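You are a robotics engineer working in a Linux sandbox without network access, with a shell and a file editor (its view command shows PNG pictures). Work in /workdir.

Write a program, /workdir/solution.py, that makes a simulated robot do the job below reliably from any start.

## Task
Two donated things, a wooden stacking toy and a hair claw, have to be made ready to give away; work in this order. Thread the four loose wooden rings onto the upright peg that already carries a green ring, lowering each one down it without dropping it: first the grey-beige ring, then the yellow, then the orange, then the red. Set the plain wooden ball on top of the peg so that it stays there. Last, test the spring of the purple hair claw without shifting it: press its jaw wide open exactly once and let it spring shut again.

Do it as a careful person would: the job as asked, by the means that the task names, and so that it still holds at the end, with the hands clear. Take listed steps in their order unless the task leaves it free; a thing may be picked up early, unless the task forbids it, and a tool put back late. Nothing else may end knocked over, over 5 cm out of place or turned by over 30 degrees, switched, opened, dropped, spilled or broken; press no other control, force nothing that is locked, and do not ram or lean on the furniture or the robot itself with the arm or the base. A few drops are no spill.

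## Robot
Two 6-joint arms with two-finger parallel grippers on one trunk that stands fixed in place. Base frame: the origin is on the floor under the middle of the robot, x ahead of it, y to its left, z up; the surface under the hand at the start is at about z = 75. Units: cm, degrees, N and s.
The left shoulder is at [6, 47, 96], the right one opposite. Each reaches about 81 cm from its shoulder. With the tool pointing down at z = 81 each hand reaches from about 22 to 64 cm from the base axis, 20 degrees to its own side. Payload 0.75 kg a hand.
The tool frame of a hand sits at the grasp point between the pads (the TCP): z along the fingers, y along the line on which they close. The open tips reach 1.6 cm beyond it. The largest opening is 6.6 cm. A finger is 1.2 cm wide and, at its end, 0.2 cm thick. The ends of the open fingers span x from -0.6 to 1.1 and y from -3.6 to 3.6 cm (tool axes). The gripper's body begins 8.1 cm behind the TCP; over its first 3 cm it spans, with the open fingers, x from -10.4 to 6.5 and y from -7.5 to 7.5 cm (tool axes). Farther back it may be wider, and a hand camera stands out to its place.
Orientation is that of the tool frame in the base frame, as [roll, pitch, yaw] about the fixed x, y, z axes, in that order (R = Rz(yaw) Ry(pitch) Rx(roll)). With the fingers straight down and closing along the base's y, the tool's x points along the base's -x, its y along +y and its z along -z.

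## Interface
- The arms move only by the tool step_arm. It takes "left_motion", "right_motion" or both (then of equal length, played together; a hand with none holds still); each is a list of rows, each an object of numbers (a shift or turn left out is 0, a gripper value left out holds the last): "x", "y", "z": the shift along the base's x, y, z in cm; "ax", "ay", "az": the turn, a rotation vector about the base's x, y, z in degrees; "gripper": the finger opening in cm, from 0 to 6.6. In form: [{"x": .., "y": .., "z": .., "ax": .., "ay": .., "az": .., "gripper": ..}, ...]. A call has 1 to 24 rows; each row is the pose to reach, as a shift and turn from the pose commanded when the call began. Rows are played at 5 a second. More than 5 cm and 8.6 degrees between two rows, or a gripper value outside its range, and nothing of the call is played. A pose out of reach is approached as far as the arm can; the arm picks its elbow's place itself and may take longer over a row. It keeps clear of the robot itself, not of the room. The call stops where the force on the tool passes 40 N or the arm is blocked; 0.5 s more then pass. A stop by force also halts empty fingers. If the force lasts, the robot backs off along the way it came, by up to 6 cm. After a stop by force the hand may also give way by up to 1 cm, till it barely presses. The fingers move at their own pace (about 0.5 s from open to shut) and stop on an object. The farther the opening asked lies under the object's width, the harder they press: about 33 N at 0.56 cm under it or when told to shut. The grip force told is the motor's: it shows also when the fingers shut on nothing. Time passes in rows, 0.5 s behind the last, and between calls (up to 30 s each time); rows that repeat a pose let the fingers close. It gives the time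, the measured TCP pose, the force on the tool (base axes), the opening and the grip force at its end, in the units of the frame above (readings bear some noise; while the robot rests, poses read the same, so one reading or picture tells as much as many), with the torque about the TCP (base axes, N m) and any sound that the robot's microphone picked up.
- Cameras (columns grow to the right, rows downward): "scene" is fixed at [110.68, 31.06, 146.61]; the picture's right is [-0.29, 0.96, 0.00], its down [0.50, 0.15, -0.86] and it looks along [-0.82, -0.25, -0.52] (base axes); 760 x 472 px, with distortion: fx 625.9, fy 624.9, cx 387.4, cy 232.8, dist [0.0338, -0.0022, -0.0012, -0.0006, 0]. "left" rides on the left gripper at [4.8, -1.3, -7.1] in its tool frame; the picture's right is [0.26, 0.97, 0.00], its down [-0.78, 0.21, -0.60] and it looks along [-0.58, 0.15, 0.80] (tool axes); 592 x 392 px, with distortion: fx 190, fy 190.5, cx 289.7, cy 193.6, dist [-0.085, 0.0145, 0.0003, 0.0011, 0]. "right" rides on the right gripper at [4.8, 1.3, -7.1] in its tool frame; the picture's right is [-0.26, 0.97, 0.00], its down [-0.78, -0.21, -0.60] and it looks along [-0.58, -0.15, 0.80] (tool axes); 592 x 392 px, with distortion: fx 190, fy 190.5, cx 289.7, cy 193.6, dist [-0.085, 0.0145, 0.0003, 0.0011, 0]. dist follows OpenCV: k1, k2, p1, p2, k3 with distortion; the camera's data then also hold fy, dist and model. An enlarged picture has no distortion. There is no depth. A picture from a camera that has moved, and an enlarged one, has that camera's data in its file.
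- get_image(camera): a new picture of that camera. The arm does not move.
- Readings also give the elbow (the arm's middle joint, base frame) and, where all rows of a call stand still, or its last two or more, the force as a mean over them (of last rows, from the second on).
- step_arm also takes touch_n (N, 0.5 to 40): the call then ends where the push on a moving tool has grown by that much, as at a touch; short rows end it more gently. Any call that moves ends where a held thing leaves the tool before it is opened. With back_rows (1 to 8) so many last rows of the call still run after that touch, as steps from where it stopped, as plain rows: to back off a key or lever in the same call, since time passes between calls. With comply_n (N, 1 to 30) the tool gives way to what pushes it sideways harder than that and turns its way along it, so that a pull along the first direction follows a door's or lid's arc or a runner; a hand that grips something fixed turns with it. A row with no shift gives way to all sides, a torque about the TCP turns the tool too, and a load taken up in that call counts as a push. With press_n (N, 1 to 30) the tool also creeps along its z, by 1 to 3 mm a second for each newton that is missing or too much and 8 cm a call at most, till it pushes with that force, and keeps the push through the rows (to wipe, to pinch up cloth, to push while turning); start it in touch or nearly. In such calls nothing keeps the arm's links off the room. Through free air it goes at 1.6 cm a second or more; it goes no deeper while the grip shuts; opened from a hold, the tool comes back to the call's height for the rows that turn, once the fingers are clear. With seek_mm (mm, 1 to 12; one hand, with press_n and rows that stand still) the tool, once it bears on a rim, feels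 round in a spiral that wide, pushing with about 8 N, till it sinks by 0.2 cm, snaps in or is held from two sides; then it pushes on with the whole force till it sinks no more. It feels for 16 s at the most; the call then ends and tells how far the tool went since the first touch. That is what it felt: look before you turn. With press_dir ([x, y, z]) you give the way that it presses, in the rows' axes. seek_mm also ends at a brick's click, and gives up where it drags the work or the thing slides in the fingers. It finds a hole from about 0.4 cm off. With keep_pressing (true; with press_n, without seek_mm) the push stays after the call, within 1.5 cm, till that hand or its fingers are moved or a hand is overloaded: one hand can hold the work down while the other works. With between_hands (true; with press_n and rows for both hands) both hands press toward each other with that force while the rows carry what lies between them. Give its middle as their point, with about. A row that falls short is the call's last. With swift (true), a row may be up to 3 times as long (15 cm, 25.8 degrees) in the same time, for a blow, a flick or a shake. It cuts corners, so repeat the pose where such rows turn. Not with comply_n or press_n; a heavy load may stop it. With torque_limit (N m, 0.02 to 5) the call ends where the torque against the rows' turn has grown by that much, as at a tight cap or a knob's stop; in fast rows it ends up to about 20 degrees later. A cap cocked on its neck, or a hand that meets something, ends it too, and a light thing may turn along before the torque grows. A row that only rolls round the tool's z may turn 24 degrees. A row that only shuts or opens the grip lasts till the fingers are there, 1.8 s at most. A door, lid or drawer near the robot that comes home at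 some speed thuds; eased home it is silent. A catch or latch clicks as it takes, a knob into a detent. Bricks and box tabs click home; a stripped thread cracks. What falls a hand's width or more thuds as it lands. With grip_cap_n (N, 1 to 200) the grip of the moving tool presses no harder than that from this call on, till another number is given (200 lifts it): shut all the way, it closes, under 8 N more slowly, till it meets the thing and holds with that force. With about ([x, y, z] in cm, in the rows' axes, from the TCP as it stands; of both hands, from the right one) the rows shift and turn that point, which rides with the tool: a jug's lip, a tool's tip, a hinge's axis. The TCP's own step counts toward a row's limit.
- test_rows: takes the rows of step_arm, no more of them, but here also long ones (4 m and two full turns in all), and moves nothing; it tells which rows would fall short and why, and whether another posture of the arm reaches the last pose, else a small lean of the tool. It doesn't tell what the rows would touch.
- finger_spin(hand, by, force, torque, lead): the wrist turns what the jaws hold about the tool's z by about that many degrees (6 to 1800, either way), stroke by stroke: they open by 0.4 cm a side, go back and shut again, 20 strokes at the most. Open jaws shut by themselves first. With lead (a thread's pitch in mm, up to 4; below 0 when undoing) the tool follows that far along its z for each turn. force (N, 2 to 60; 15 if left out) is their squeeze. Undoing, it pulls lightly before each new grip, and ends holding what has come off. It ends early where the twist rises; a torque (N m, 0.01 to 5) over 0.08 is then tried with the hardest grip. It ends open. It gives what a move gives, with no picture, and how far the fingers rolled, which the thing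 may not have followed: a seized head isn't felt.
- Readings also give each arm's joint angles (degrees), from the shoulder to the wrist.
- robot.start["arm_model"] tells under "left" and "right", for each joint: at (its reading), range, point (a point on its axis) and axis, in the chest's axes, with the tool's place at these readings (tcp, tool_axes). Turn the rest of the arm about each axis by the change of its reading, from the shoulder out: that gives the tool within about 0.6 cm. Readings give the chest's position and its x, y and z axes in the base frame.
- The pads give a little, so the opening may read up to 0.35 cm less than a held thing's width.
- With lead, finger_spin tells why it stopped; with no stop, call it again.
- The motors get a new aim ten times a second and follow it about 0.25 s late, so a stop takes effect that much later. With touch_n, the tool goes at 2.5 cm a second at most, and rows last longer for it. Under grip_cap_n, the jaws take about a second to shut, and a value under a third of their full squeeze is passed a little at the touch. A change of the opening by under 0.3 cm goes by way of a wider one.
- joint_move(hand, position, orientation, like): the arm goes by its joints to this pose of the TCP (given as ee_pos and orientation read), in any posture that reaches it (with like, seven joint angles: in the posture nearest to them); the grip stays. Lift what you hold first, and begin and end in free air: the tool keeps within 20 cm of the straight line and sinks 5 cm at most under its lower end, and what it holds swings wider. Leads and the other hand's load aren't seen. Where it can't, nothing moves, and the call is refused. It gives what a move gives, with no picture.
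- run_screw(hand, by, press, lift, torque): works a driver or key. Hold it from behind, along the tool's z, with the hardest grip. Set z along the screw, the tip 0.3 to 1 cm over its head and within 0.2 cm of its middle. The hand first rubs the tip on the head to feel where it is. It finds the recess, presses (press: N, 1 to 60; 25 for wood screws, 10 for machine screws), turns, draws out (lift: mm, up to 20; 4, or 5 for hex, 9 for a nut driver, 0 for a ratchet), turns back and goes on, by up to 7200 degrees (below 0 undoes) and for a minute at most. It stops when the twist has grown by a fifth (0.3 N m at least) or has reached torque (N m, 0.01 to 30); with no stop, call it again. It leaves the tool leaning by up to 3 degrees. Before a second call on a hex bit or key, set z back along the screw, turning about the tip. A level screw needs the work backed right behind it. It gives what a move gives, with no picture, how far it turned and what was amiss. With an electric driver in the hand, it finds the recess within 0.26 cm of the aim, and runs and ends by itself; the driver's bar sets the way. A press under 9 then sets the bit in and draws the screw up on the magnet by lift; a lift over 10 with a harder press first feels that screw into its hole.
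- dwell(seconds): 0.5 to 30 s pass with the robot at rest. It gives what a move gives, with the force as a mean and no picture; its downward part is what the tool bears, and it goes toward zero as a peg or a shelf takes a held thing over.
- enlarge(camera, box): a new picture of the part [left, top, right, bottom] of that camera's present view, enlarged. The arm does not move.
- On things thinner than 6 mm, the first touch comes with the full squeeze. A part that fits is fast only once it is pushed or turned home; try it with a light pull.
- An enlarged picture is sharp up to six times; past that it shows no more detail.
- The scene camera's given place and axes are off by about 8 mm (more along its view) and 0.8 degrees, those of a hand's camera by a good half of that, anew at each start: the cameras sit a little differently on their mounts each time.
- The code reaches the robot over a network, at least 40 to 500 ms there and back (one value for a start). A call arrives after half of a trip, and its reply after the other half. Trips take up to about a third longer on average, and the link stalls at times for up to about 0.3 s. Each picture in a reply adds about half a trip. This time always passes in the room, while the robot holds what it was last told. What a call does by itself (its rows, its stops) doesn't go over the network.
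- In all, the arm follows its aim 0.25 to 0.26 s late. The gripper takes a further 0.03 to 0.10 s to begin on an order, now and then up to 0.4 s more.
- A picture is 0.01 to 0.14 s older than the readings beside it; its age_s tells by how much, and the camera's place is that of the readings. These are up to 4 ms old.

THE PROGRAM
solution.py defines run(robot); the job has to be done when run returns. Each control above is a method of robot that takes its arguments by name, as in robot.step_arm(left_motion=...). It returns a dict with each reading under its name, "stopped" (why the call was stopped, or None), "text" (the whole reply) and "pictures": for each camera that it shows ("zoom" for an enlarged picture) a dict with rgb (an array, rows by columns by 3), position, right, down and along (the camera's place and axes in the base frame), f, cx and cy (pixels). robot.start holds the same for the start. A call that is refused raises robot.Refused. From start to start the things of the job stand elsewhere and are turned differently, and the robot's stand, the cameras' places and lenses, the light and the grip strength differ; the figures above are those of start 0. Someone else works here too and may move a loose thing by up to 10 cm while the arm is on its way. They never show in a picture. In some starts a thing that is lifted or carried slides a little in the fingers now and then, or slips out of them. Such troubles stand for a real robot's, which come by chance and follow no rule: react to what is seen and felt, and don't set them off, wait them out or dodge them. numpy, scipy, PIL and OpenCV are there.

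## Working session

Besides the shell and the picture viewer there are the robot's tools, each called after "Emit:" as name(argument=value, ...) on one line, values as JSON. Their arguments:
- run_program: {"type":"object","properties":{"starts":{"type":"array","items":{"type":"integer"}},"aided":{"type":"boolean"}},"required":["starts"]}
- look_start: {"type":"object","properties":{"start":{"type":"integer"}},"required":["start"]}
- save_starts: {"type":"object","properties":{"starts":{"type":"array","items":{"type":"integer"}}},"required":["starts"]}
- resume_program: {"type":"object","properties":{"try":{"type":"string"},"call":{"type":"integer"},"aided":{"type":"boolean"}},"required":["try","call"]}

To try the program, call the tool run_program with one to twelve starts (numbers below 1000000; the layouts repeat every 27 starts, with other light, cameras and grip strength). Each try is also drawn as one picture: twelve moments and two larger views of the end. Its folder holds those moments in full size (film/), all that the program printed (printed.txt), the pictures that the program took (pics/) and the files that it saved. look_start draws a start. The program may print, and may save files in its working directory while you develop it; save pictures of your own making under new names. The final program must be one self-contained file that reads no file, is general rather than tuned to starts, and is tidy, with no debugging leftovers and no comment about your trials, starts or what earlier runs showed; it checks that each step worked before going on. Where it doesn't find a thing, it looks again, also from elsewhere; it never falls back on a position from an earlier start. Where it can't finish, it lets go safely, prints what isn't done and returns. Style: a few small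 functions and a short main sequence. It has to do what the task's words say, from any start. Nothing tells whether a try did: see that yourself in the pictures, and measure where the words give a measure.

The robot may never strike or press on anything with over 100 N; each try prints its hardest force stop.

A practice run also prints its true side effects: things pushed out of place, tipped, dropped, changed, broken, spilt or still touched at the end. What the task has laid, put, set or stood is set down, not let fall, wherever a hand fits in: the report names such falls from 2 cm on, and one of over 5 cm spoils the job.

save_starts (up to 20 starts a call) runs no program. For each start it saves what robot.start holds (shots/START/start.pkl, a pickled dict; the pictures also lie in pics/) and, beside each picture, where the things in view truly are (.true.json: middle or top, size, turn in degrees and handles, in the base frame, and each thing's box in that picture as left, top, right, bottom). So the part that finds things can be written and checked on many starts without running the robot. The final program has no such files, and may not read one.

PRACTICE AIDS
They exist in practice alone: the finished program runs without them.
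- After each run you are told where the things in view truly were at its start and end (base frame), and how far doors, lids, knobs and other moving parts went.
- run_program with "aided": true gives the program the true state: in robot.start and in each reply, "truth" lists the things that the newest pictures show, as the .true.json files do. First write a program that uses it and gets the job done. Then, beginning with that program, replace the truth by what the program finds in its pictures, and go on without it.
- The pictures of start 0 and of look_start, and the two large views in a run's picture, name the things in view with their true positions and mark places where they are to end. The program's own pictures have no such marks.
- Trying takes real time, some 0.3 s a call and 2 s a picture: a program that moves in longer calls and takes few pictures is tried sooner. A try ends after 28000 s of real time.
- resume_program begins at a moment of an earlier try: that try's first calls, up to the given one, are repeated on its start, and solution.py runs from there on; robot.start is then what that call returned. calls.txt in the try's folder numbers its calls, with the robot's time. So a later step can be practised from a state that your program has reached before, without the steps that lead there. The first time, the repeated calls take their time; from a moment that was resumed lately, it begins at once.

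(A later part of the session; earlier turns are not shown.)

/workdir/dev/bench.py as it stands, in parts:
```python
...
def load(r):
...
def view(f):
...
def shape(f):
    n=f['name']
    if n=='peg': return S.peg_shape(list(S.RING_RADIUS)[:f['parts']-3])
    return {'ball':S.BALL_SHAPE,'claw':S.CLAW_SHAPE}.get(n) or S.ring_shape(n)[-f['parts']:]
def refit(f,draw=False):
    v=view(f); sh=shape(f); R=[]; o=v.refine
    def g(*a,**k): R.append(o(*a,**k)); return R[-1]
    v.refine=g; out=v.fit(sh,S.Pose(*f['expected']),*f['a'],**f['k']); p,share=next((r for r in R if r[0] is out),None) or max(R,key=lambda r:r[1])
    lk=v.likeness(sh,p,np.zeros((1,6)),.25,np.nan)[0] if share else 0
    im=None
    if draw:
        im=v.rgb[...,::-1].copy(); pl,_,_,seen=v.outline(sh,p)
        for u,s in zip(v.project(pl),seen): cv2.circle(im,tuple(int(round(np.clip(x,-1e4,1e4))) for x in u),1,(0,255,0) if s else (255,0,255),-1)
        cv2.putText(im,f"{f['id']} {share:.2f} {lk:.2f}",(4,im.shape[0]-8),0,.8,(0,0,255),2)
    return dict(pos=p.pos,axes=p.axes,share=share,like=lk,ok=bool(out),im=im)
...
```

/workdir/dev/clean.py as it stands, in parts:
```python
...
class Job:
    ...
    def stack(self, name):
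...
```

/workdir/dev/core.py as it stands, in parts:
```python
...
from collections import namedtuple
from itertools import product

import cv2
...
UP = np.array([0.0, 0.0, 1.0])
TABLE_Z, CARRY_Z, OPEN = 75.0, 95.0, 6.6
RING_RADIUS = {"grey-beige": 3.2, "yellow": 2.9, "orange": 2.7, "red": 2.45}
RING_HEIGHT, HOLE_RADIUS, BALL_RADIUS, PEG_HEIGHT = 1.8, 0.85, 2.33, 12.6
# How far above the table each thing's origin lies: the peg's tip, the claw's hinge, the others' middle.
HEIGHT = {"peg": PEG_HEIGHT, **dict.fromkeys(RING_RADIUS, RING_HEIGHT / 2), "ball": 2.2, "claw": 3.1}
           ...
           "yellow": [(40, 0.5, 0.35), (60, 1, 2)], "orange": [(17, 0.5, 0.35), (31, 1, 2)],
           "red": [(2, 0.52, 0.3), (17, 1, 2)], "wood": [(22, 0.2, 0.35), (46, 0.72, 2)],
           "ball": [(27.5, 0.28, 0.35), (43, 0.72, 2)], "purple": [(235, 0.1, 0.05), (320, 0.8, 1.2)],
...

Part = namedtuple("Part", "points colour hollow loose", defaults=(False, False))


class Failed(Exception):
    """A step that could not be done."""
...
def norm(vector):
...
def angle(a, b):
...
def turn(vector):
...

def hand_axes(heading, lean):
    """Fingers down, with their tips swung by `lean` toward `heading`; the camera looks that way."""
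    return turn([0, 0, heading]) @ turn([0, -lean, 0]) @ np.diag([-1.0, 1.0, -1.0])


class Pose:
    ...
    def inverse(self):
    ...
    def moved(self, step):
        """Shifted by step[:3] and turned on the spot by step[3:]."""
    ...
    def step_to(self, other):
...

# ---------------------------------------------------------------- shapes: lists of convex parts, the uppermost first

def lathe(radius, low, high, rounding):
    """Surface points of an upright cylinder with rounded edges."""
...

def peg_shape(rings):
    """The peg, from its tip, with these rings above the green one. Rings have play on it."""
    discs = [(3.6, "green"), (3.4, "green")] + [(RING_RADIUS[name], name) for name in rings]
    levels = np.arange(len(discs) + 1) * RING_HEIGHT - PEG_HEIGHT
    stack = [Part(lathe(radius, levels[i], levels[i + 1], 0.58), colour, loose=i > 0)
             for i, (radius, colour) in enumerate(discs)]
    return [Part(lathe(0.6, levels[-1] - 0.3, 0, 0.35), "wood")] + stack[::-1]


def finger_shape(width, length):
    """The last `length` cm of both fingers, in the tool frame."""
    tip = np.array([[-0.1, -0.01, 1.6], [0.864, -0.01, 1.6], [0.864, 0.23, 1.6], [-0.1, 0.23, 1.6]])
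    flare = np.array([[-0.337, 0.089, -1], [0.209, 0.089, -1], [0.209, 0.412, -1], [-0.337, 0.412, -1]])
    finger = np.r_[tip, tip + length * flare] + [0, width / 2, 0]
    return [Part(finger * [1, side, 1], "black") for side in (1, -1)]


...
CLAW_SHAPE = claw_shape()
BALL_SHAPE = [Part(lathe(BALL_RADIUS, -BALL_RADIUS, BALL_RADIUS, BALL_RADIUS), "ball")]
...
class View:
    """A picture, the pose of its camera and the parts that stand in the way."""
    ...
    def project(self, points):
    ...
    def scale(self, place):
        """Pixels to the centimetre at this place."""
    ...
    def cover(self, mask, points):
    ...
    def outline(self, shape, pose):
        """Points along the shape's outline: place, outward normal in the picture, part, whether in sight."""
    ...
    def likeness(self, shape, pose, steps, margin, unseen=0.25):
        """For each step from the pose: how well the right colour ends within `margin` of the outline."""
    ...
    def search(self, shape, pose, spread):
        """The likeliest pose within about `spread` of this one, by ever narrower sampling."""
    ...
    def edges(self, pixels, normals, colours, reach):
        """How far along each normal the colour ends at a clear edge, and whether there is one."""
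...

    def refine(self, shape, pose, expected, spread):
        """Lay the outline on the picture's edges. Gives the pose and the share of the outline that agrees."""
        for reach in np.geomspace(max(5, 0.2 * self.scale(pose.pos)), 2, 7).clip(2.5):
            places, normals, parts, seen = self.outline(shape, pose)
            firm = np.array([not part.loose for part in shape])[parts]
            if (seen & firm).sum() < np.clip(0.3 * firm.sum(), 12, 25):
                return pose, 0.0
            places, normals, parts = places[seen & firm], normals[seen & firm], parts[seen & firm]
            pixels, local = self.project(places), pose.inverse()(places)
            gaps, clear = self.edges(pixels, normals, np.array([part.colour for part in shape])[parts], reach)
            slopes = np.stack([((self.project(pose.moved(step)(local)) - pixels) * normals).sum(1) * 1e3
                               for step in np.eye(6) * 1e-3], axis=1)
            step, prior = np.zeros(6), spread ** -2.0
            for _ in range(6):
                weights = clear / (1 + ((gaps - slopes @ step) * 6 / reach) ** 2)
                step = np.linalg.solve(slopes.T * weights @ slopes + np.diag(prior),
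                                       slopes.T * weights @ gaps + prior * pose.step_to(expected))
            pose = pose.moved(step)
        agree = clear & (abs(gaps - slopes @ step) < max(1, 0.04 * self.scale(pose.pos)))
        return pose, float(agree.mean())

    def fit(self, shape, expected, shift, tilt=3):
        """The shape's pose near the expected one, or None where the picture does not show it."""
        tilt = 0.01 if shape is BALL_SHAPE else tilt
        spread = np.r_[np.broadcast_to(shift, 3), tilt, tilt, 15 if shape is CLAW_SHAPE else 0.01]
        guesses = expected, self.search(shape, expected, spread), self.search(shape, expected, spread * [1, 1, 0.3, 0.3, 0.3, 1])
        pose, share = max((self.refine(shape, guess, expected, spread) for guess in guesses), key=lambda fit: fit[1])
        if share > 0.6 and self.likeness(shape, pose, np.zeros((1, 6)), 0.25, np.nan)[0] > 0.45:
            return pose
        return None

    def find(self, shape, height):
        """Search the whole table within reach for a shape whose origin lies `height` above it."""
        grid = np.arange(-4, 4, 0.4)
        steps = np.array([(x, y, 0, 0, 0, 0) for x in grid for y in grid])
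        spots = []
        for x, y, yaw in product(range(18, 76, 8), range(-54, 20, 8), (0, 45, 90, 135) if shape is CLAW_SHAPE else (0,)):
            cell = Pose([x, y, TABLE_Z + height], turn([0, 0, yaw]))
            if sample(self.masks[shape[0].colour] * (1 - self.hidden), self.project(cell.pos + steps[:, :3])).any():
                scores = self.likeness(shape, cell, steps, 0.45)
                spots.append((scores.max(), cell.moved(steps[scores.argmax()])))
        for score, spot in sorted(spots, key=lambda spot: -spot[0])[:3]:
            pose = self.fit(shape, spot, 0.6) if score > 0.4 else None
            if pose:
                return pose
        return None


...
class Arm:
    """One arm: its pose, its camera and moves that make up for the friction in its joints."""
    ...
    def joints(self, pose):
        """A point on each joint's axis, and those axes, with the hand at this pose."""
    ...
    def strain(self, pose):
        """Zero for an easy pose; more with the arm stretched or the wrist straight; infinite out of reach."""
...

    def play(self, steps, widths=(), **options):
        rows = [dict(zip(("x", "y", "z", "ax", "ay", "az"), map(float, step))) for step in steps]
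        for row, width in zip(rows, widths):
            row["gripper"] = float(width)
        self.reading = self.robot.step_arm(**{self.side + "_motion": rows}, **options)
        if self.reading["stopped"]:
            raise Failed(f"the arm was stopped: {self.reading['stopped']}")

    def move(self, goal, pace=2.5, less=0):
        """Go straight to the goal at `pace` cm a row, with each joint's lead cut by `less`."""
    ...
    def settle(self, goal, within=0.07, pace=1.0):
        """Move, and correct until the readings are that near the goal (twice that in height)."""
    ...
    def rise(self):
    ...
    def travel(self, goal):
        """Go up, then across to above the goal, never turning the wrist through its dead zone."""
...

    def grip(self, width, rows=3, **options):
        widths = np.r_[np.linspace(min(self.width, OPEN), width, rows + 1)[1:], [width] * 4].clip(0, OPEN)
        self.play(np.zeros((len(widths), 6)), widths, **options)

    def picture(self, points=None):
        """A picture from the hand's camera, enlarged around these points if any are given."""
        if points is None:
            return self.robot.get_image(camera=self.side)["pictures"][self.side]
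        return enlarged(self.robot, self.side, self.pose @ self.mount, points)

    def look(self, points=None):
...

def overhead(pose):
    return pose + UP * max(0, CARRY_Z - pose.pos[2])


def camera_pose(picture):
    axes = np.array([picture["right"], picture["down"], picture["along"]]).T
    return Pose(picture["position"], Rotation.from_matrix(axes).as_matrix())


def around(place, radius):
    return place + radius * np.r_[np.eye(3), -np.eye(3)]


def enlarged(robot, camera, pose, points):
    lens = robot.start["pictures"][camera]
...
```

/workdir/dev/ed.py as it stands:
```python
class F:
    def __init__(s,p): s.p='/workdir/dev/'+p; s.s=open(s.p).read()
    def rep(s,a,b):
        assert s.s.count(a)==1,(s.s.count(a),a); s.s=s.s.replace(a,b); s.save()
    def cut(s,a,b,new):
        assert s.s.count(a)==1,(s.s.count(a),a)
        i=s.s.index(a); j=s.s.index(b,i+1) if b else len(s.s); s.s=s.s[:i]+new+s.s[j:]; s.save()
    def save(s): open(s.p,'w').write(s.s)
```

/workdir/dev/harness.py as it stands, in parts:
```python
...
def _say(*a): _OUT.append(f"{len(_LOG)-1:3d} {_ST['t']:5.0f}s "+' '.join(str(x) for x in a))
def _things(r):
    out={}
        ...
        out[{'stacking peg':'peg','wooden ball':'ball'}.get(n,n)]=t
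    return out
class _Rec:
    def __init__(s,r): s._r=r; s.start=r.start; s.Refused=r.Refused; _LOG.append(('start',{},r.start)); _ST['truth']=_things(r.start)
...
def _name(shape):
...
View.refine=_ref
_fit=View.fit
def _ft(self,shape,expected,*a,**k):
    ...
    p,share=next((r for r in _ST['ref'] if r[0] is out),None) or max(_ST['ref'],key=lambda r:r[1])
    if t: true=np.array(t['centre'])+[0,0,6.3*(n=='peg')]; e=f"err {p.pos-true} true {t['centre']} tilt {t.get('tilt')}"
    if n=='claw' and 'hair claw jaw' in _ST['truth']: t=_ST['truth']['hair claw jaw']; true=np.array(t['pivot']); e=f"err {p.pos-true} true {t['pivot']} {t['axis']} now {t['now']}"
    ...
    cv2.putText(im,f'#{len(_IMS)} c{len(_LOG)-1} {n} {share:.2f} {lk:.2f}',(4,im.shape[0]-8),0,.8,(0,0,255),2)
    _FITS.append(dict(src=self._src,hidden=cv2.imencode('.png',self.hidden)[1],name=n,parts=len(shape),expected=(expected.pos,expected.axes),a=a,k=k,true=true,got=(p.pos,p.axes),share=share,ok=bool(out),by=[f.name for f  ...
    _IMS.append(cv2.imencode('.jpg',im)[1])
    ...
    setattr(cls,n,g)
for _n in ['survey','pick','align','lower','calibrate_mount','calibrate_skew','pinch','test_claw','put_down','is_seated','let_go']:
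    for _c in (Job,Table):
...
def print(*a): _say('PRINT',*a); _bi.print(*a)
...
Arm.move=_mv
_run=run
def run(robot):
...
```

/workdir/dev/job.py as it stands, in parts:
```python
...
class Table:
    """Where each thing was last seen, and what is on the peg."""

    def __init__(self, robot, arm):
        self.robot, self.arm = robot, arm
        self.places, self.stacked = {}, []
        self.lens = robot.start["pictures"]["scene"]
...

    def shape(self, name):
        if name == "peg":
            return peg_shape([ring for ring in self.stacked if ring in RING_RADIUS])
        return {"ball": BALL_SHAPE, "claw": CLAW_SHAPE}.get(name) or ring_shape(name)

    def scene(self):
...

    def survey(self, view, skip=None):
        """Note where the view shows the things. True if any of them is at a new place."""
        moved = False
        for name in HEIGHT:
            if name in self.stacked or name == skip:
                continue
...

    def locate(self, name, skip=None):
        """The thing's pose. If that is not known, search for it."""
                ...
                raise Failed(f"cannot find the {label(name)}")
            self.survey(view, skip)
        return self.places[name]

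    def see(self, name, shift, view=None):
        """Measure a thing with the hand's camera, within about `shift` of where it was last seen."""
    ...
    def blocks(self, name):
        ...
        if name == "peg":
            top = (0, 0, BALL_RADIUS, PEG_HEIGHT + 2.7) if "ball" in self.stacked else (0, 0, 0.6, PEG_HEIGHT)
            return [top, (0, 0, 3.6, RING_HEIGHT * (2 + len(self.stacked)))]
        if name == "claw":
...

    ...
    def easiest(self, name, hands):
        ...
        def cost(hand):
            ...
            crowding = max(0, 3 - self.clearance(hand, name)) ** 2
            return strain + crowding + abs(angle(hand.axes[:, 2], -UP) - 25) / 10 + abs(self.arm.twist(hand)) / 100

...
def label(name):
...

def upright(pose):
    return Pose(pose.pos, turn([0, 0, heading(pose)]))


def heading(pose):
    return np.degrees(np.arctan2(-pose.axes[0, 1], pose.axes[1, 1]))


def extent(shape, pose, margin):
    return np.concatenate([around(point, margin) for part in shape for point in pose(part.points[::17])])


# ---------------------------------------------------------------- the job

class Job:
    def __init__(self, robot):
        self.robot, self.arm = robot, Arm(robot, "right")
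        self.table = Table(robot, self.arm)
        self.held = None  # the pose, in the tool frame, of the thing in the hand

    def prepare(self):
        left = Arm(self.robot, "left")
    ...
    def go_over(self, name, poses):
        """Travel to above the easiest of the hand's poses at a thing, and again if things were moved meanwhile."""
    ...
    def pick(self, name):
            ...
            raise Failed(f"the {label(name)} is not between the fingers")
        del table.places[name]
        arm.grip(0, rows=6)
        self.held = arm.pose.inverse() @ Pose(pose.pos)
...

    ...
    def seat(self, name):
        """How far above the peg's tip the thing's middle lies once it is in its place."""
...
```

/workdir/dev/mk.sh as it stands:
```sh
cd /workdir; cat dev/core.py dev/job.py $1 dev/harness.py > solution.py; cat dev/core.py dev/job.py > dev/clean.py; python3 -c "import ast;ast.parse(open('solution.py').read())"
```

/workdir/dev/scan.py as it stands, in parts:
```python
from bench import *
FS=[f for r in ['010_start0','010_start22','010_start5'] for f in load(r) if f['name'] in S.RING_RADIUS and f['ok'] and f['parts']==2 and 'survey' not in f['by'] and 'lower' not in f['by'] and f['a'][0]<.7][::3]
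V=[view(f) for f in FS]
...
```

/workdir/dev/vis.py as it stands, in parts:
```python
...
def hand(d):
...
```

```bash
cd /workdir; export OMP_NUM_THREADS=1 OPENBLAS_NUM_THREADS=1; python3 - <<'E'
import sys; sys.path.insert(0,'dev')
from ed import F
c=F('core.py')
c.rep("PEG_HEIGHT = 1.8, 0.85","PEG_HEIGHT = 1.85, 0.85")
c.s=c.s.replace("0.58)","0.56)"); c.save()
c.rep("levels = np.arange(len(discs) + 1) * RING_HEIGHT - PEG_HEIGHT","levels = np.r_[0, 1.8 + np.arange(len(discs)) * RING_HEIGHT] - PEG_HEIGHT")
c.cut("    def refine(self","    def fit(self",'''    def refine(self, shape, pose, expected, spread):
        """Lay the outline on the picture's edges. Gives the pose and the share of the outline that agrees."""
        colours = np.array([part.colour for part in shape])
        plays = np.zeros((len(shape), 2))  # how far each part lies off the shape's axis
        prior = np.r_[spread, np.repeat([0.06 if part.loose else 1e-4 for part in shape], 2)] ** -2
        for reach in np.geomspace(max(5, 0.2 * self.scale(pose.pos)), 2, 7).clip(2.5):
            shifted = [part._replace(points=part.points + [*play, 0]) for part, play in zip(shape, plays)]
            places, normals, parts, seen = self.outline(shifted, pose)
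            if seen.sum() < np.clip(0.3 * len(seen), 12, 40):
                return pose, 0.0
            places, normals, parts = places[seen], normals[seen], parts[seen]
            pixels, local = self.project(places), pose.inverse()(places)
            gaps, clear = self.edges(pixels, normals, colours[parts], reach)
            slopes = np.stack([((self.project(pose.moved(step)(local)) - pixels) * normals).sum(1) * 1e3
                               for step in np.eye(6) * 1e-3], axis=1)
            slopes = np.hstack([slopes] + [slopes[:, :2] * (parts == i)[:, None] for i in range(len(shape))])
            step, back = np.zeros(len(prior)), np.r_[pose.step_to(expected), -plays.ravel()]
            for _ in range(6):
                weights = clear / (1 + ((gaps - slopes @ step) * 6 / reach) ** 2)
                step = np.linalg.solve(slopes.T * weights @ slopes + np.diag(prior), slopes.T * weights @ gaps + prior * back)
            pose, plays = pose.moved(step[:6]), plays + step[6:].reshape(-1, 2)
        agree = clear & (abs(gaps - slopes @ step) < max(1, 0.03 * self.scale(pose.pos)))
        return pose, float(agree.mean())

''')
E
sh dev/mk.sh; python3 dev/bench.py 010_start0 010_start22 010_start5
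cat > dev/scan2.py <<'E'
from bench import *
FS=[f for r in ['010_start0','010_start22','010_start5'] for f in load(r) if f['name']=='peg' and f['ok'] and f['parts']<=4 and 'survey' not in f['by'] and 'lower' not in f['by'] and 'see' in f['by']]
V=[view(f) for f in FS]
def ev(q):
    R,ro,r,tr,H,bh=q; o=[]
    for f,v in zip(FS,V):
        sh=shape(f); sh[-1]=S.Part(S.lathe(R,-12.6,-12.6+bh,ro),'green'); sh[0]=S.Part(S.lathe(r,sh[0].points[:,2].min(),H,tr),'wood')
        p0=S.Pose(*f['got']); G=[]; e=v.edges; ol=v.outline; PA=[]
        def ed(*a): G.append(e(*a)); return G[-1]
        def ou(*a): PA.append(ol(*a)); return PA[-1]
        v.edges=ed; v.outline=ou; p,s=v.refine(sh,p0,p0,np.array([.3,.3,.3,4,4,.01])); del v.edges,v.outline
        g,c=G[-1]; pa=PA[-1][2][PA[-1][3]]
        o.append((np.minimum(abs(g[c]),1).mean(),s,np.median(g[c&(pa==0)]),np.median(g[c&(pa==1)]),np.median(np.r_[0,g[c&(pa==len(sh)-1)]])))
    return np.mean(o,0).round(3)
b=[3.6,.56,.6,.35,0,1.8]; Q=[b]
for i,vs in enumerate([(3.5,),(.4,.8),(.58,.62),(.25,.45),(-.1,.1)]):
    for x in vs: q=list(b); q[i]=x; Q.append(q)
np.set_printoptions(precision=3)
for q,o in zip(Q,Pool(2).map(ev,Q)): print(q,o)
E
python3 dev/scan2.py
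```

```text
('far', 'ball') 4 mean [-5.4  0.4  2.7] sd [1.3 0.5 1.6] min share 0.94 0.73 like 0.87 []
('far', 'grey-beige') 3 mean [-2.1  0.6  0.5] sd [0.7 0.3 0.4] min share 0.96 0.91 like 0.82 []
('far', 'orange') 3 mean [-1.9  0.1  1.9] sd [0.2 0.2 0.3] min share 0.97 0.83 like 0.79 []
('far', 'red') 3 mean [-2.3  0.4  1.4] sd [0.9 0.4 0.1] min share 1.0 0.87 like 0.78 []
('far', 'yellow') 4 mean [-2.2  0.7  0.9] sd [0.3 0.6 0.4] min share 0.97 0.88 like 0.82 []
('near', 'ball') 4 mean [-2.3  0.4  0.8] sd [0.9 0.6 1. ] min share 0.96 0.64 like 0.86 []
('near', 'grey-beige') 3 mean [-1.3  0.3  1.3] sd [0.5 0.5 0.3] min share 0.97 0.95 like 0.97 []
('near', 'orange') 3 mean [-1.3  0.1  1.2] sd [0.2 0.8 0.3] min share 0.99 0.85 like 0.9 []
('near', 'red') 3 mean [-1.   0.   1.3] sd [0.1 0.5 0.5] min share 1.0 0.87 like 0.86 []
('near', 'yellow') 4 mean [-1.2  0.2  1.2] sd [0.2 0.7 0.4] min share 1.0 0.98 like 1.0 []
('over', 'ball') 5 mean [-2.4 -0.3  1.1] sd [0.7 1.4 0.4] min share 0.82 0.84 like 0.82 []
('over', 'grey-beige') 3 mean [-2.4  0.   0.3] sd [0.7 0.1 0.4] min share 0.98 0.9 like 0.83 []
('over', 'orange') 3 mean [-2.1  0.   0.6] sd [0.7 0.3 0.2] min share 1.0 0.9 like 0.76 []
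('over', 'red') 3 mean [-1.5 -0.3  0.4] sd [0.4 0.9 0.2] min share 1.0 0.88 like 0.82 []
('over', 'yellow') 4 mean [-2.1  0.4  0.3] sd [0.8 0.3 0.2] min share 0.99 0.9 like 0.82 []
41.11265325546265
[3.6, 0.56, 0.6, 0.35, 0, 1.8] [ 0.247  0.942 -0.04   0.001  0.021]
[3.5, 0.56, 0.6, 0.35, 0, 1.8] [ 0.27   0.931 -0.079  0.     0.185]
[3.6, 0.4, 0.6, 0.35, 0, 1.8] [ 0.248  0.94  -0.034 -0.     0.004]
[3.6, 0.8, 0.6, 0.35, 0, 1.8] [ 0.25   0.942 -0.043  0.008  0.023]
[3.6, 0.56, 0.58, 0.35, 0, 1.8] [ 0.349  0.886  0.304 -0.122 -0.001]
[3.6, 0.56, 0.62, 0.35, 0, 1.8] [ 0.349  0.909 -0.382  0.086  0.021]
[3.6, 0.56, 0.6, 0.25, 0, 1.8] [ 0.252  0.938 -0.088  0.025  0.029]
[3.6, 0.56, 0.6, 0.45, 0, 1.8] [ 0.252  0.951  0.011 -0.014  0.005]
[3.6, 0.56, 0.6, 0.35, -0.1, 1.8] [ 0.255  0.946  0.024 -0.025  0.011]
[3.6, 0.56, 0.6, 0.35, 0.1, 1.8] [ 0.257  0.94  -0.098  0.029  0.046]
```

```bash
cd /workdir; python3 - <<'E'
import sys; sys.path.insert(0,'dev')
from ed import F
c=F('core.py')
c.rep("0.85, 2.33, 12.6","0.85, 2.35, 12.6")
c.rep('''
Part = namedtuple''','''GOOD_MATCH = 0.62

Part = namedtuple''')
c.rep('"red": [(2, 0.52, 0.3)','"red": [(2, 0.42, 0.3)')
c.cut("def peg_shape(","def finger_shape(",'''def seat(count):
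    """The top of the stack, from the peg's tip, with so many rings above the green one."""
    return 1.8 + (1 + count) * RING_HEIGHT - PEG_HEIGHT


def peg_shape(stacked):
    """The peg, from its tip, with these things above the green ring. They have play on it."""
    discs = [(3.4, "green")] + [(RING_RADIUS[name], name) for name in stacked if name != "ball"]
    rings = [Part(lathe(radius, seat(i - 1), seat(i), 0.56), colour, loose=True) for i, (radius, colour) in enumerate(discs)]
    level = seat(len(discs) - 1)
    top = Part(lathe(0.6, level - 0.3, 0, 0.38), "wood")
    if "ball" in stacked:
        top = Part(BALL_SHAPE[0].points + (level + HEIGHT["ball"]) * UP, "wood")
    return [top, *rings[::-1], Part(lathe(3.6, -PEG_HEIGHT, seat(-1), 0.56), "green")]


''')
c.cut("    def fit(self","    def find(self",'''    def match(self, shape, expected, shift):
        """The shape's best pose within about `shift` of the expected one, and how well it matches (0 to 1)."""
        tilt = 0.01 if shape is BALL_SHAPE else 3
        spread = np.r_[np.broadcast_to(shift, 3), tilt, tilt, 15 if shape is CLAW_SHAPE else 0.01]
        best = expected, 0.0
        for scope in (0, [1, 1, 0.3, 0.3, 0.3, 1], 1):
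            guess = self.search(shape, expected, spread * scope) if scope else expected
            pose, share = self.refine(shape, guess, expected, spread)
            if share:
                score = (2 * share + self.likeness(shape, pose, np.zeros((1, 6)), 0.25, np.nan)[0]) / 3
                best = max(best, (pose, score), key=lambda match: match[1])
            if best[1] > 0.95:
                break
        return best

    def fit(self, shape, expected, shift, least=GOOD_MATCH):
        """The shape's pose near the expected one, or None where the picture does not show it."""
        pose, score = self.match(shape, expected, shift)
        return pose if score > least else None

''')
c.rep("pose = self.fit(shape, spot, 0.6) if","pose = self.fit(shape, spot, 0.6, GOOD_MATCH + 0.05) if")
c.cut("    def grip(self","    def picture(self",'''    def grip(self, width, rows=1):
        widths = np.r_[np.linspace(self.width, width, rows + 1)[1:], [width] * 3].clip(0, OPEN)
        self.play(np.zeros((len(widths), 6)), widths)

''')
c.rep('''def hand_axes(heading, lean):
    """Fingers down, with their tips swung by `lean` toward `heading`; the camera looks that way."""
    return turn([0, 0, heading])''','''def hand_axes(toward, lean):
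    """Fingers down, with their tips swung by `lean` toward a bearing; the camera looks that way."""
    return turn([0, 0, toward])''')
c.rep('''

# ---------------------------------------------------------------- shapes''','''

def heading(pose):
    return np.degrees(np.arctan2(-pose.axes[0, 1], pose.axes[1, 1]))


def upright(pose):
    return Pose(pose.pos, turn([0, 0, heading(pose)]))


def overhead(pose):
    return pose + UP * max(0, CARRY_Z - pose.pos[2])


# ---------------------------------------------------------------- shapes''')
c.rep('''def overhead(pose):
    return pose + UP * max(0, CARRY_Z - pose.pos[2])


def camera_pose''','''def camera_pose''')
c.cut("def around(","def enlarged(",'''def extent(shape, pose, margin):
    """Points all round a shape, up to `margin` outside it."""
    points = pose(np.concatenate([part.points[::17] for part in shape]))
    return (points[:, None] + margin * np.r_[np.eye(3), -np.eye(3)]).reshape(-1, 3)


''')
j=F('job.py')
j.cut("def upright(pose)","# ---------------------------------------------------------------- the job","")
j.rep('''"""Where each thing was last seen, and what is on the peg."""''','''"""Where each thing was last seen, what is on the peg and what is in the hand."""''')
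j.rep("self.places, self.stacked = {}, []","self.places, self.stacked, self.in_hand = {}, [], None")
j.rep("peg_shape([ring for ring in self.stacked if ring in RING_RADIUS])","peg_shape(self.stacked)")
j.rep("def survey(self, view, skip=None)","def survey(self, view, names=HEIGHT)")
j.rep('''        for name in HEIGHT:
            if name in self.stacked or name == skip:''','''        for name in names:
            if name in self.stacked or name == self.in_hand:''')
j.rep("def locate(self, name, skip=None)","def locate(self, name)")
j.rep("self.survey(view, skip)","self.survey(view)")
j.rep("(0, 0, BALL_RADIUS, PEG_HEIGHT + 2.7)","(0, 0, BALL_RADIUS, PEG_HEIGHT + 3)")
j.rep("(0, 0, 3.6, RING_HEIGHT * (2 + len(self.stacked)))","(0, 0, 3.6, PEG_HEIGHT + seat(len(self.stacked)))")
j.rep('''        self.held = None  # the pose, in the tool frame, of the thing in the hand
''','''        self.held = None  # the pose, in the tool frame, of the thing in the hand
        self.source = None  # the hand's pose when it took that thing
''')
j.cut("        del table.places[name]\n",None,'''        table.in_hand, self.source = name, arm.pose
        del table.places[name]
        arm.grip(0, rows=6)
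        self.held = arm.pose.inverse() @ Pose(pose.pos)
        self.held.pos[1] = 0
        self.check_grip()

    def holds(self):
        name = self.table.in_hand
        return name and -0.8 < self.arm.width - 2 * RING_RADIUS.get(name, BALL_RADIUS) < 0.1

    def check_grip(self):
        if not self.holds():
            raise Failed(f"the {label(self.table.in_hand)} is not in the hand")

    def let_go(self):
        self.table.in_hand = None
        if self.arm.width < OPEN - 0.05:
            self.arm.grip(OPEN)
        self.arm.rise()

    def put_back(self):
        """Set the thing in the hand down where it was taken from."""
        self.arm.travel(self.source)
        self.arm.settle(self.source + 2 * UP, 0.5, 2)
        self.arm.move(self.source + 0.1 * UP, 0.5)
        self.let_go()

    def lean(self):
        """The hand's lean that holds the thing level."""
        up = self.held.axes[:, 2]
        return np.degrees(np.arctan2(-up[0], -up[2]))

    def over_peg(self, toward, gap, ahead=0):
        """The hand's pose that holds the thing level, its underside `gap` above the peg's tip and `ahead` beyond."""
        peg, axes = self.table.places["peg"], hand_axes(toward, self.lean())
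        place = peg(min(gap, 0) * UP) + turn([0, 0, toward]) @ [ahead - 0.1, 0, max(gap, 0)]
        return Pose(place - axes @ self.held(-HEIGHT[self.table.in_hand] * UP), axes)

    def heading_at_peg(self):
        """The straightest heading at which the arm can take the thing all the way down the peg."""
        bearing = self.arm.bearing(self.table.locate("peg").pos)
        for twist in sorted(range(-90, 91, 10), key=abs):
            if all(self.arm.strain(self.over_peg(bearing + twist, gap)) < np.inf for gap in (6, 0, seat(len(self.table.stacked)))):
                return bearing + twist
        raise Failed("the peg is out of reach")

    def look_past_load(self, margin):
        """Measure the thing in the hand. Gives a view of the peg beyond it, and whether the thing was made out."""
        arm, table = self.arm, self.table
        self.check_grip()
        shape, expected = table.shape(table.in_hand), arm.pose @ self.held
        view = arm.look(np.r_[extent(shape, expected, 1.5), extent(table.shape("peg"), table.places["peg"], margin)])
        pose = view.fit(shape, expected, 0.3)
        self.held = arm.pose.inverse() @ (pose or expected)
        view.cover(view.hidden, (pose or expected)(shape[-1].points))
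        return view, bool(pose)

    def align(self, toward):
        """Bring the hole of the thing in the hand just above the tip of the peg."""
        arm, name, extra = self.arm, self.table.in_hand, self.lean() - 25
        arm.travel(self.over_peg(toward, 6, -0.45 * extra))
        for shift, gap, ahead, within in ((1.2, 2, (2 if name == "ball" else 3) - 0.08 * extra, 0.3), (0.3, 0.6, 0, 0.07)):
            view, made_out = self.look_past_load(0.5 + shift)
            if not made_out:
                raise Failed(f"cannot make out the {label(name)} in the hand")
            self.table.see("peg", shift, view)
            arm.settle(self.over_peg(toward, gap, ahead), within)

    def follow_peg(self):
        """Measure the peg again from close by, where most of it may be hidden."""
        table = self.table
        peg = self.look_past_load(0.8)[0].fit(table.shape("peg"), table.places["peg"], 0.2)
        if not peg and table.survey(table.scene(), ["peg"]):
            raise Failed("the peg was moved")
        return peg or table.places["peg"]

    def lower(self, toward):
        """Put the thing over the peg's tip and guide it down to just above the stack."""
        arm, table = self.arm, self.table
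        self.follow_peg()
        entered = self.over_peg(toward, -1)
        for _ in range(2):
            if arm.pose.pos[2] > entered.pos[2] + 0.3:
                arm.move(entered, 0.5)
        if arm.pose.pos[2] > entered.pos[2] + 0.45:
            raise Failed(f"the {label(table.in_hand)} does not go over the peg")
        rest = seat(len(table.stacked)) + 0.25
        for gap in np.linspace(-1, rest, int((-1 - rest) / 2.8) + 2)[1:]:
            table.places["peg"] = self.follow_peg()
            arm.move(self.over_peg(toward, gap), 0.5)
        self.follow_peg()
        if arm.pose.pos[2] > self.over_peg(toward, rest).pos[2] + 0.7:
            raise Failed(f"the {label(table.in_hand)} does not go down the peg")

    def is_seated(self, name):
        """Look whether the stack is better matched with this thing on top than without."""
        arm, table = self.arm, self.table
        peg = upright(table.locate("peg"))
        toward = arm.bearing(peg.pos)
        arm.travel(Pose(peg.pos + turn([0, 0, toward]) @ [-4, 0, 8], hand_axes(toward, 18)))
        before, after = table.shape("peg"), peg_shape(table.stacked + [name])
        view = arm.look(extent(after, peg, 2))
        (_, without), (pose, with_it) = view.match(before, peg, 1), view.match(after, peg, 1)
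        if max(without, with_it) < GOOD_MATCH:
            del table.places["peg"]
            raise Failed("the peg is not where it was")
        if with_it > without:
            table.places["peg"] = pose
            table.stacked.append(name)
        return with_it > without

    def stack(self, name):
        """Put a thing on the peg, going on from wherever an earlier attempt left it."""
        if not self.holds():
            self.let_go()
            if name not in self.table.places:
                self.table.survey(self.table.scene())
            if name not in self.table.places and self.is_seated(name):
                return
            self.pick(name)
        toward = self.heading_at_peg()
        self.align(toward)
        self.lower(toward)
        self.let_go()
        if not self.is_seated(name):
            raise Failed(f"the {label(name)} is not on the peg")

    def pinch_pose(self, axes):
        """The hand's pose with its fingertips on either side of the claw's wings, just above the hinge."""
        claw = self.table.places["claw"]
        axes = turn([0, 0, (heading(claw) - heading(Pose(claw.pos, axes))) % 180 - 90]) @ axes
        return Pose(claw.pos + (0.55 - 0.46 * axes[2, 0]) * UP - axes @ [0.4, 0, 1.6], axes)

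    def straddle_claw(self):
        """Put the fingertips on either side of the claw's wings."""
        arm, table = self.arm, self.table
        self.let_go()
        axes = self.go_over("claw", lambda pose: [self.pinch_pose(hand_axes(heading(pose) + side, lean))
                                                  for side in (90, -90) for lean in range(15, 56, 5)])
        for shift, height in ((2, 6), (0.6, 2.5), (0.3, 0)):
            table.see("claw", shift)
            arm.settle(self.pinch_pose(axes) + height * UP, shift / 4, 2 if height else 0.5)
        table.see("claw", 0.3)
        if norm(self.pinch_pose(axes).pos - arm.pose.pos) > 0.4:
            raise Failed("the claw is not between the fingers")
        arm.grip(3.6)

    def test_claw(self):
        """Squeeze the wings together once, and let them go. The squeeze is never repeated."""
        arm, table = self.arm, self.table
        persist(self.straddle_claw)
        before = table.places["claw"]
        arm.grip(0)
        squeezed = arm.width
        arm.grip(OPEN, rows=3)
        after = table.see("claw", 0.6)
        self.let_go()
        if not 0.6 < squeezed < 1.3:
            raise Failed("the claw's jaw was not held wide open")
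        if norm(after.pos - before.pos) > 1:
            raise Failed("the claw has shifted")

    def withdraw(self):
        """Leave nothing in the hand, and the hand clear of the table."""
        if self.holds():
            self.put_back()
        self.let_go()


def persist(step, *arguments):
    """Do a step, and take it up again where it goes wrong."""
    for left in range(5, -1, -1):
        try:
            return step(*arguments)
        except Failed as trouble:
            if not left:
                raise
            print(f"Trying again: {trouble}.")


def run(robot):
    job = Job(robot)
    order = [*RING_RADIUS, "ball"]
    try:
        persist(job.prepare)
        for name in order:
            persist(job.stack, name)
        job.test_claw()
    except Failed as trouble:
        left = [f"putting the {label(name)} on the peg" for name in order if name not in job.table.stacked]
        print(f"Not done: {', '.join(left + ['testing the claw'])} ({trouble}).")
        with suppress(Failed):
            persist(job.withdraw)
''')
c.rep("from itertools import product\n","from contextlib import suppress\nfrom itertools import product\n")
c.rep('''        self.reading = self.robot.step_arm(**{self.side + "_motion": rows}, **options)
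''','''        try:
            self.reading = self.robot.step_arm(**{self.side + "_motion": rows})
        except self.robot.Refused as refusal:
            raise Failed(f"a move was refused: {refusal}") from refusal
''')
c.rep("def play(self, steps, widths=(), **options)","def play(self, steps, widths=())")
j.rep("abs(angle(hand.axes[:, 2], -UP) - 25) / 10","abs(angle(hand.axes[:, 2], -UP) - 20) / 10")
h=F('harness.py')
h.cut("_fit=View.fit","    if t: true",'''_fit=View.match
def _ft(self,shape,expected,*a,**k):
    _ST['ref']=[]; res=_fit(self,shape,expected,*a,**k); n=_name(shape); t=_ST['truth'].get(n); e=''; true=None
    p,share=next((r for r in _ST['ref'] if r[0] is res[0]),(expected,0)); out=res[1]>GOOD_MATCH
''')
h.rep("    return out\nView.fit=_ft","    return res\nView.match=_ft")
h.rep("share=share,ok","share=share,score=res[1],ball=shape[0].points[:,2].max()>2.5,ok")
h.rep("'pinch','test_claw','put_down'","'test_claw','put_back'")
h.rep("_run=run",'''_grip=Arm.grip
def _gr(self,*a,**k):
    _grip(self,*a,**k); _say('    grip',a,self.width,self.reading['right_finger_force'],self.pose.pos)
Arm.grip=_gr
_run=run''')
b=F('bench.py')
b.rep("[:f['parts']-3])","[:f['parts']-3]+['ball']*bool(f.get('ball')))")
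b.rep("out=v.fit(sh,S.Pose(*f['expected']),*f['a'],**f['k']); p,share=next((r for r in R if r[0] is out),None) or max(R,key=lambda r:r[1])","p,score=v.match(sh,S.Pose(*f['expected']),*f['a'],**f['k']); out=score>S.GOOD_MATCH; share=next((r[1] for r in R if r[0] is p),0)")
E
sh dev/mk.sh; python3 - <<'E'
import sys,pickle; sys.path.insert(0,'dev'); import clean as S, numpy as np
class R: pass
r=R(); r.start=pickle.load(open('shots/0/start.pkl','rb')); a=S.Arm(r,'right'); print(a.links)
for d in (28,33,38,44,50):
    o=[]
    for z in (80.7,89):
        o.append([round(S.angle(*a.joints(S.Pose([6+d,-47,z],S.hand_axes(0,l)))[1][[3,5]])) for l in (10,15,20,25,30,35,45)])
    print(d,o)
E
```

```text
[30.58482957 30.00376143 19.98049299]
28 [[23, 16, 9, 1, 8, 17, 39], [43, 37, 31, 25, 18, 11, 5]]
33 [[27, 20, 12, 4, 4, 13, 32], [44, 38, 31, 25, 17, 10, 6]]
38 [[31, 24, 17, 9, 1, 8, 26], [47, 40, 33, 26, 19, 11, 5]]
44 [[38, 30, 23, 15, 7, 2, 19], [51, 44, 37, 30, 22, 14, 2]]
50 [[45, 38, 30, 22, 14, 5, 11], [58, 50, 42, 35, 27, 19, 3]]
```

Emit:
run_program(starts=[1,4,13,17], aided=true)

```text
start 1: the program ran to its end; ended at 330 s after 194 calls; force stops 0; side effects: none; picture: runs/013_start1/film.png
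truly, at the start (base frame, cm): stacking ring middle [58.2, -15.8, 75.9], turned -144.0 degrees; stacking peg middle [34.0, -23.0, 81.3], turned -90.0 degrees; stacking ring middle [37.0, -13.0, 75.9], turned -90.0 degrees; stacking ring middle [27.7, -32.1, 75.9], turned 46.0 degrees; stacking ring middle [24.3, -22.6, 75.9], turned 22.0 degrees; wooden ball middle [52.3, -2.1, 77.2], turned 76.0 degrees; hair claw jaw middle [30.8, 0.0, 76.7], turned to -0.0 degrees (shut 0.0, open 60.0); gift box lid middle [49.9, 27.0, 83.9], turned -88.0 degrees; stacking ring middle [34.0, -23.0, 77.7], turned -90.0 degrees; packing card middle [42.0, 59.0, 75.0], turned -90.0 degrees; ink pad middle [54.0, 55.0, 75.8], turned -90.0 degrees; nail polish bottle cap middle [48.1, -56.7, 79.5], turned -90.0 degrees; rubber stamp middle [52.0, 65.0, 78.9], turned -90.0 degrees; gift box middle [49.9, 27.0, 79.8], turned -88.0 degrees; nail polish bottle cap middle [47.5, -59.7, 79.5], turned -90.0 degrees; nail polish bottle cap middle [52.3, -55.5, 79.5], turned -90.0 degrees
truly, at the end (base frame, cm): stacking ring middle [34.0, -22.9, 79.6], turned -154.0 degrees; stacking peg middle [34.0, -23.0, 81.3], turned -90.0 degrees; stacking ring middle [33.9, -23.1, 81.4], turned 13.0 degrees; stacking ring middle [33.9, -23.2, 83.3], turned -29.0 degrees; stacking ring middle [24.3, -22.6, 75.9], turned 22.0 degrees; wooden ball middle [52.3, -2.1, 77.2], turned 76.0 degrees; hair claw jaw middle [30.8, 0.0, 76.7], turned to -0.0 degrees (shut 0.0, open 60.0); stacking ring middle [34.0, -23.0, 77.7], turned -90.0 degrees; hair claw middle [28.4, 0.0, 77.2], turned -90.0 degrees; gift box lid middle [49.9, 27.0, 83.9], turned -88.0 degrees; song book middle [51.1, -33.0, 75.6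], turned -102.0 degrees; packing card middle [42.0, 59.0, 75.0], turned -90.0 degrees; ink pad middle [54.0, 55.0, 75.8], turned -90.0 degrees; rubber stamp middle [52.0, 65.0, 78.9], turned -90.0 degrees; gift box middle [49.9, 27.0, 79.8], turned -88.0 degrees; kitchen scale tare button middle [63.4, 51.5, 76.9], slid to -0.0 (shut 0.0, open 0.2)
truly, parts that move: hair claw jaw turns from 0 (shut) to 60 (open) degrees: -0 at the start, -0 to -0 on the way, -0 at the end; kitchen scale tare button slides from 0 (shut) to 2 (open) mm: -0 at the start, -0 to -0 on the way, -0 at the end; rear wheels turns from 0 (shut) to 360 (open) degrees: -0 at the start, -0 to -0 on the way, -0 at the end; front wheels turns from 0 (shut) to 360 (open) degrees: -0 at the start, -0 to -0 on the way, -0 at the end
Trying again: the hand cannot get to its place.
Trying again: the hand cannot get to its place.
Trying again: the hand cannot get to its place.
Trying again: the hand cannot get to its place.
Trying again: the hand cannot get to its place.
Not done: putting the red ring on the peg, putting the ball on the peg, testing the claw (the hand cannot get to its place).

start 4: the program ran to its end; ended at 461 s after 220 calls; force stops 1, the hardest at 40 N; side effects: none; picture: runs/013_start4/film.png
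truly, at the start (base frame, cm): stacking ring middle [50.4, -15.5, 75.9], turned -153.0 degrees; stacking peg middle [38.5, -22.2, 81.3], turned 140.0 degrees; stacking ring middle [40.7, -11.5, 75.9], turned -120.0 degrees; stacking ring middle [39.1, -32.4, 75.9], turned 96.0 degrees; stacking ring middle [28.3, -19.9, 75.9], turned -91.0 degrees; wooden ball middle [59.2, -17.6, 77.2], turned 94.0 degrees; hair claw jaw middle [35.8, 0.0, 76.7], turned to -0.0 degrees (shut 0.0, open 60.0); gift box lid middle [54.9, 27.0, 83.9], turned -88.0 degrees; packing card middle [47.0, 59.0, 75.0], turned -90.0 degrees; ink pad middle [59.0, 55.0, 75.8], turned -90.0 degrees; gift box middle [54.9, 27.0, 79.8], turned -88.0 degrees; rubber stamp middle [57.0, 65.0, 78.9], turned -90.0 degrees; kitchen scale tare button middle [68.4, 51.5, 76.9], slid to -0.0 (shut 0.0, open 0.2); stacking ring middle [38.5, -22.2, 77.7], turned 140.0 degrees
truly, at the end (base frame, cm): stacking ring middle [38.6, -22.4, 79.6], turned -134.0 degrees; stacking peg middle [38.5, -22.2, 81.3], turned 140.0 degrees; stacking ring middle [38.6, -22.4, 81.4], turned -128.0 degrees; stacking ring middle [38.7, -22.3, 83.3], turned 40.0 degrees; stacking ring middle [38.7, -22.4, 85.1], turned -33.0 degrees; wooden ball middle [38.6, -22.4, 88.3], turned 105.0 degrees; hair claw jaw middle [36.1, 0.0, 76.7], turned to -0.0 degrees (shut 0.0, open 60.0); hair claw middle [33.7, 0.0, 77.2], turned -89.0 degrees; stacking ring middle [38.6, -22.2, 77.7], turned 140.0 degrees; gift box lid middle [54.9, 27.0, 83.9], turned -88.0 degrees; packing card middle [47.0, 59.0, 75.0], turned -90.0 degrees; ink pad middle [59.0, 55.0, 75.8], turned -90.0 degrees; gift box middle [54.9, 27.0, 79.8], turned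 -88.0 degrees; rubber stamp middle [57.0, 65.0, 78.9], turned -90.0 degrees; kitchen scale tare button middle [68.4, 51.5, 76.9], slid to -0.0 (shut 0.0, open 0.2)
truly, parts that move: hair claw jaw turns from 0 (shut) to 60 (open) degrees: -0 at the start, -0 to 60 on the way, -0 at the end; kitchen scale tare button slides from 0 (shut) to 2 (open) mm: -0 at the start, -0 to -0 on the way, -0 at the end; rear wheels turns from 0 (shut) to 360 (open) degrees: -0 at the start, -0 to -0 on the way, -0 at the end; front wheels turns from 0 (shut) to 360 (open) degrees: -0 at the start, -0 to -0 on the way, -0 at the end
Trying again: the arm was stopped: stopped in row 7 (right hand): the force on the tool passed its limit at 40 N (the readings are from after the stop); the commanded pose is now the measured one.

start 13: the program ran to its end; ended at 555 s after 234 calls; force stops 0; side effects: none; picture: runs/013_start13/film.png
truly, at the start (base frame, cm): stacking ring middle [62.0, -18.1, 75.9], turned 129.0 degrees; stacking peg middle [39.0, -23.0, 81.3], turned -90.0 degrees; stacking ring middle [40.8, -12.9, 75.9], turned -45.0 degrees; stacking ring middle [26.7, -39.5, 75.9], turned -12.0 degrees; stacking ring middle [24.6, -27.1, 75.9], turned -32.0 degrees; wooden ball middle [56.4, 4.4, 77.2], turned -108.0 degrees; hair claw jaw middle [35.8, 0.0, 76.7], turned to -0.0 degrees (shut 0.0, open 60.0); gift box lid middle [54.9, 27.0, 83.9], turned -88.0 degrees; stacking ring middle [39.0, -23.0, 77.7], turned -90.0 degrees; packing card middle [47.0, 59.0, 75.0], turned -90.0 degrees; ink pad middle [59.0, 55.0, 75.8], turned -90.0 degrees; nail polish bottle cap middle [53.1, -56.7, 79.5], turned -90.0 degrees; gift box middle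 [54.9, 27.0, 79.8], turned -88.0 degrees; rubber stamp middle [57.0, 65.0, 78.9], turned -90.0 degrees; nail polish bottle cap middle [52.5, -59.7, 79.5], turned -90.0 degrees; nail polish bottle cap middle [50.1, -61.8, 79.5], turned -90.0 degrees
truly, at the end (base frame, cm): stacking ring middle [38.9, -23.0, 79.6], turned 129.0 degrees; wooden ball middle [56.4, 4.4, 77.2], turned -108.0 degrees; hair claw jaw middle [35.8, 0.0, 76.7], turned to -0.0 degrees (shut 0.0, open 60.0); gift box lid middle [54.9, 27.0, 83.9], turned -88.0 degrees; gift box middle [54.9, 27.0, 79.8], turned -88.0 degrees; hair claw middle [33.4, 0.0, 77.2], turned -90.0 degrees; rear wheels middle [81.6, -8.6, 76.3], turned to -0.0 degrees (shut 0.0, open 360.0); wooden lorry middle [82.6, -11.4, 77.7], turned -70.0 degrees; front wheels middle [83.6, -14.2, 76.3], turned to -0.0 degrees (shut 0.0, open 360.0); raisin box middle [90.0, 3.9, 76.1], turned -65.0 degrees; packing card middle [47.0, 59.0, 75.0], turned -90.0 degrees; dice game middle [91.2, -7.2, 76.5], turned -100.0 degrees; gift box middle [89.1, 26.1, 79.8], turned -93.0 degrees; ink pad middle [59.0, 55.0, 75.8], turned -90.0 degrees; song book middle [56.1, -33.0, 75.6], turned -102.0 degrees; rubber stamp middle [57.0, 65.0, 78.9], turned -90.0 degrees
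truly, parts that move: hair claw jaw turns from 0 (shut) to 60 (open) degrees: -0 at the start, -0 to -0 on the way, -0 at the end; rear wheels turns from 0 (shut) to 360 (open) degrees: -0 at the start, -0 to -0 on the way, -0 at the end; front wheels turns from 0 (shut) to 360 (open) degrees: -0 at the start, -0 to -0 on the way, -0 at the end
Trying again: the hand cannot get to its place.
Trying again: the hand cannot get to its place.
Trying again: the ball is not where it was.
Trying again: the ball is not where it was.
Trying again: the ball is not where it was.
Trying again: the ball is not where it was.
Trying again: the ball is not where it was.
Not done: putting the ball on the peg, testing the claw (the ball is not where it was).

start 17: the program ran to its end; ended at 500 s after 228 calls; force stops 0; side effects: none; picture: runs/013_start17/film.png
truly, at the start (base frame, cm): stacking ring middle [61.4, -14.6, 75.9], turned -137.0 degrees; stacking peg middle [44.8, -22.6, 81.3], turned 159.0 degrees; stacking ring middle [47.0, -13.0, 75.9], turned -90.0 degrees; stacking ring middle [43.1, -32.2, 75.9], turned 102.0 degrees; stacking ring middle [30.8, -16.5, 75.9], turned -52.0 degrees; wooden ball middle [46.4, -1.6, 77.2], turned -168.0 degrees; hair claw jaw middle [40.8, 0.0, 76.7], turned to -0.0 degrees (shut 0.0, open 60.0); hair claw middle [38.4, 0.0, 77.2], turned -90.0 degrees; stacking ring middle [44.8, -22.6, 77.7], turned 159.0 degrees; gift box lid middle [59.9, 27.0, 83.9], turned -88.0 degrees; song book middle [61.1, -33.0, 75.6], turned -102.0 degrees
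truly, at the end (base frame, cm): stacking ring middle [44.5, -22.8, 79.6], turned -166.0 degrees; stacking peg middle [44.7, -22.7, 81.3], turned 159.0 degrees; stacking ring middle [44.6, -22.7, 81.4], turned -7.0 degrees; stacking ring middle [44.6, -22.7, 83.3], turned 25.0 degrees; stacking ring middle [44.6, -22.7, 85.1], turned -8.0 degrees; wooden ball middle [44.7, -22.7, 88.3], turned -144.0 degrees; hair claw jaw middle [41.1, 0.2, 76.7], turned to -0.0 degrees (shut 0.0, open 60.0); hair claw middle [38.7, 0.2, 77.2], turned -90.0 degrees; stacking ring middle [44.6, -22.7, 77.7], turned 159.0 degrees; gift box lid middle [59.9, 27.0, 83.9], turned -88.0 degrees; gift box middle [59.9, 27.0, 79.8], turned -88.0 degrees; packing card middle [52.0, 59.0, 75.0], turned -90.0 degrees; ink pad middle [64.0, 55.0, 75.8], turned -90.0 degrees; rubber stamp middle [62.0, 65.0, 78.9], turned -90.0 degrees; song book middle [61.1, -33.0, 75.6], turned -102.0 degrees
truly, parts that move: hair claw jaw turns from 0 (shut) to 60 (open) degrees: -0 at the start, -0 to 60 on the way, -0 at the end; rear wheels turns from 0 (shut) to 360 (open) degrees: -0 at the start, -0 to -0 on the way, -0 at the end; front wheels turns from 0 (shut) to 360 (open) degrees: -0 at the start, -0 to -0 on the way, -0 at the end
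Trying again: the orange ring is not where it was.
```

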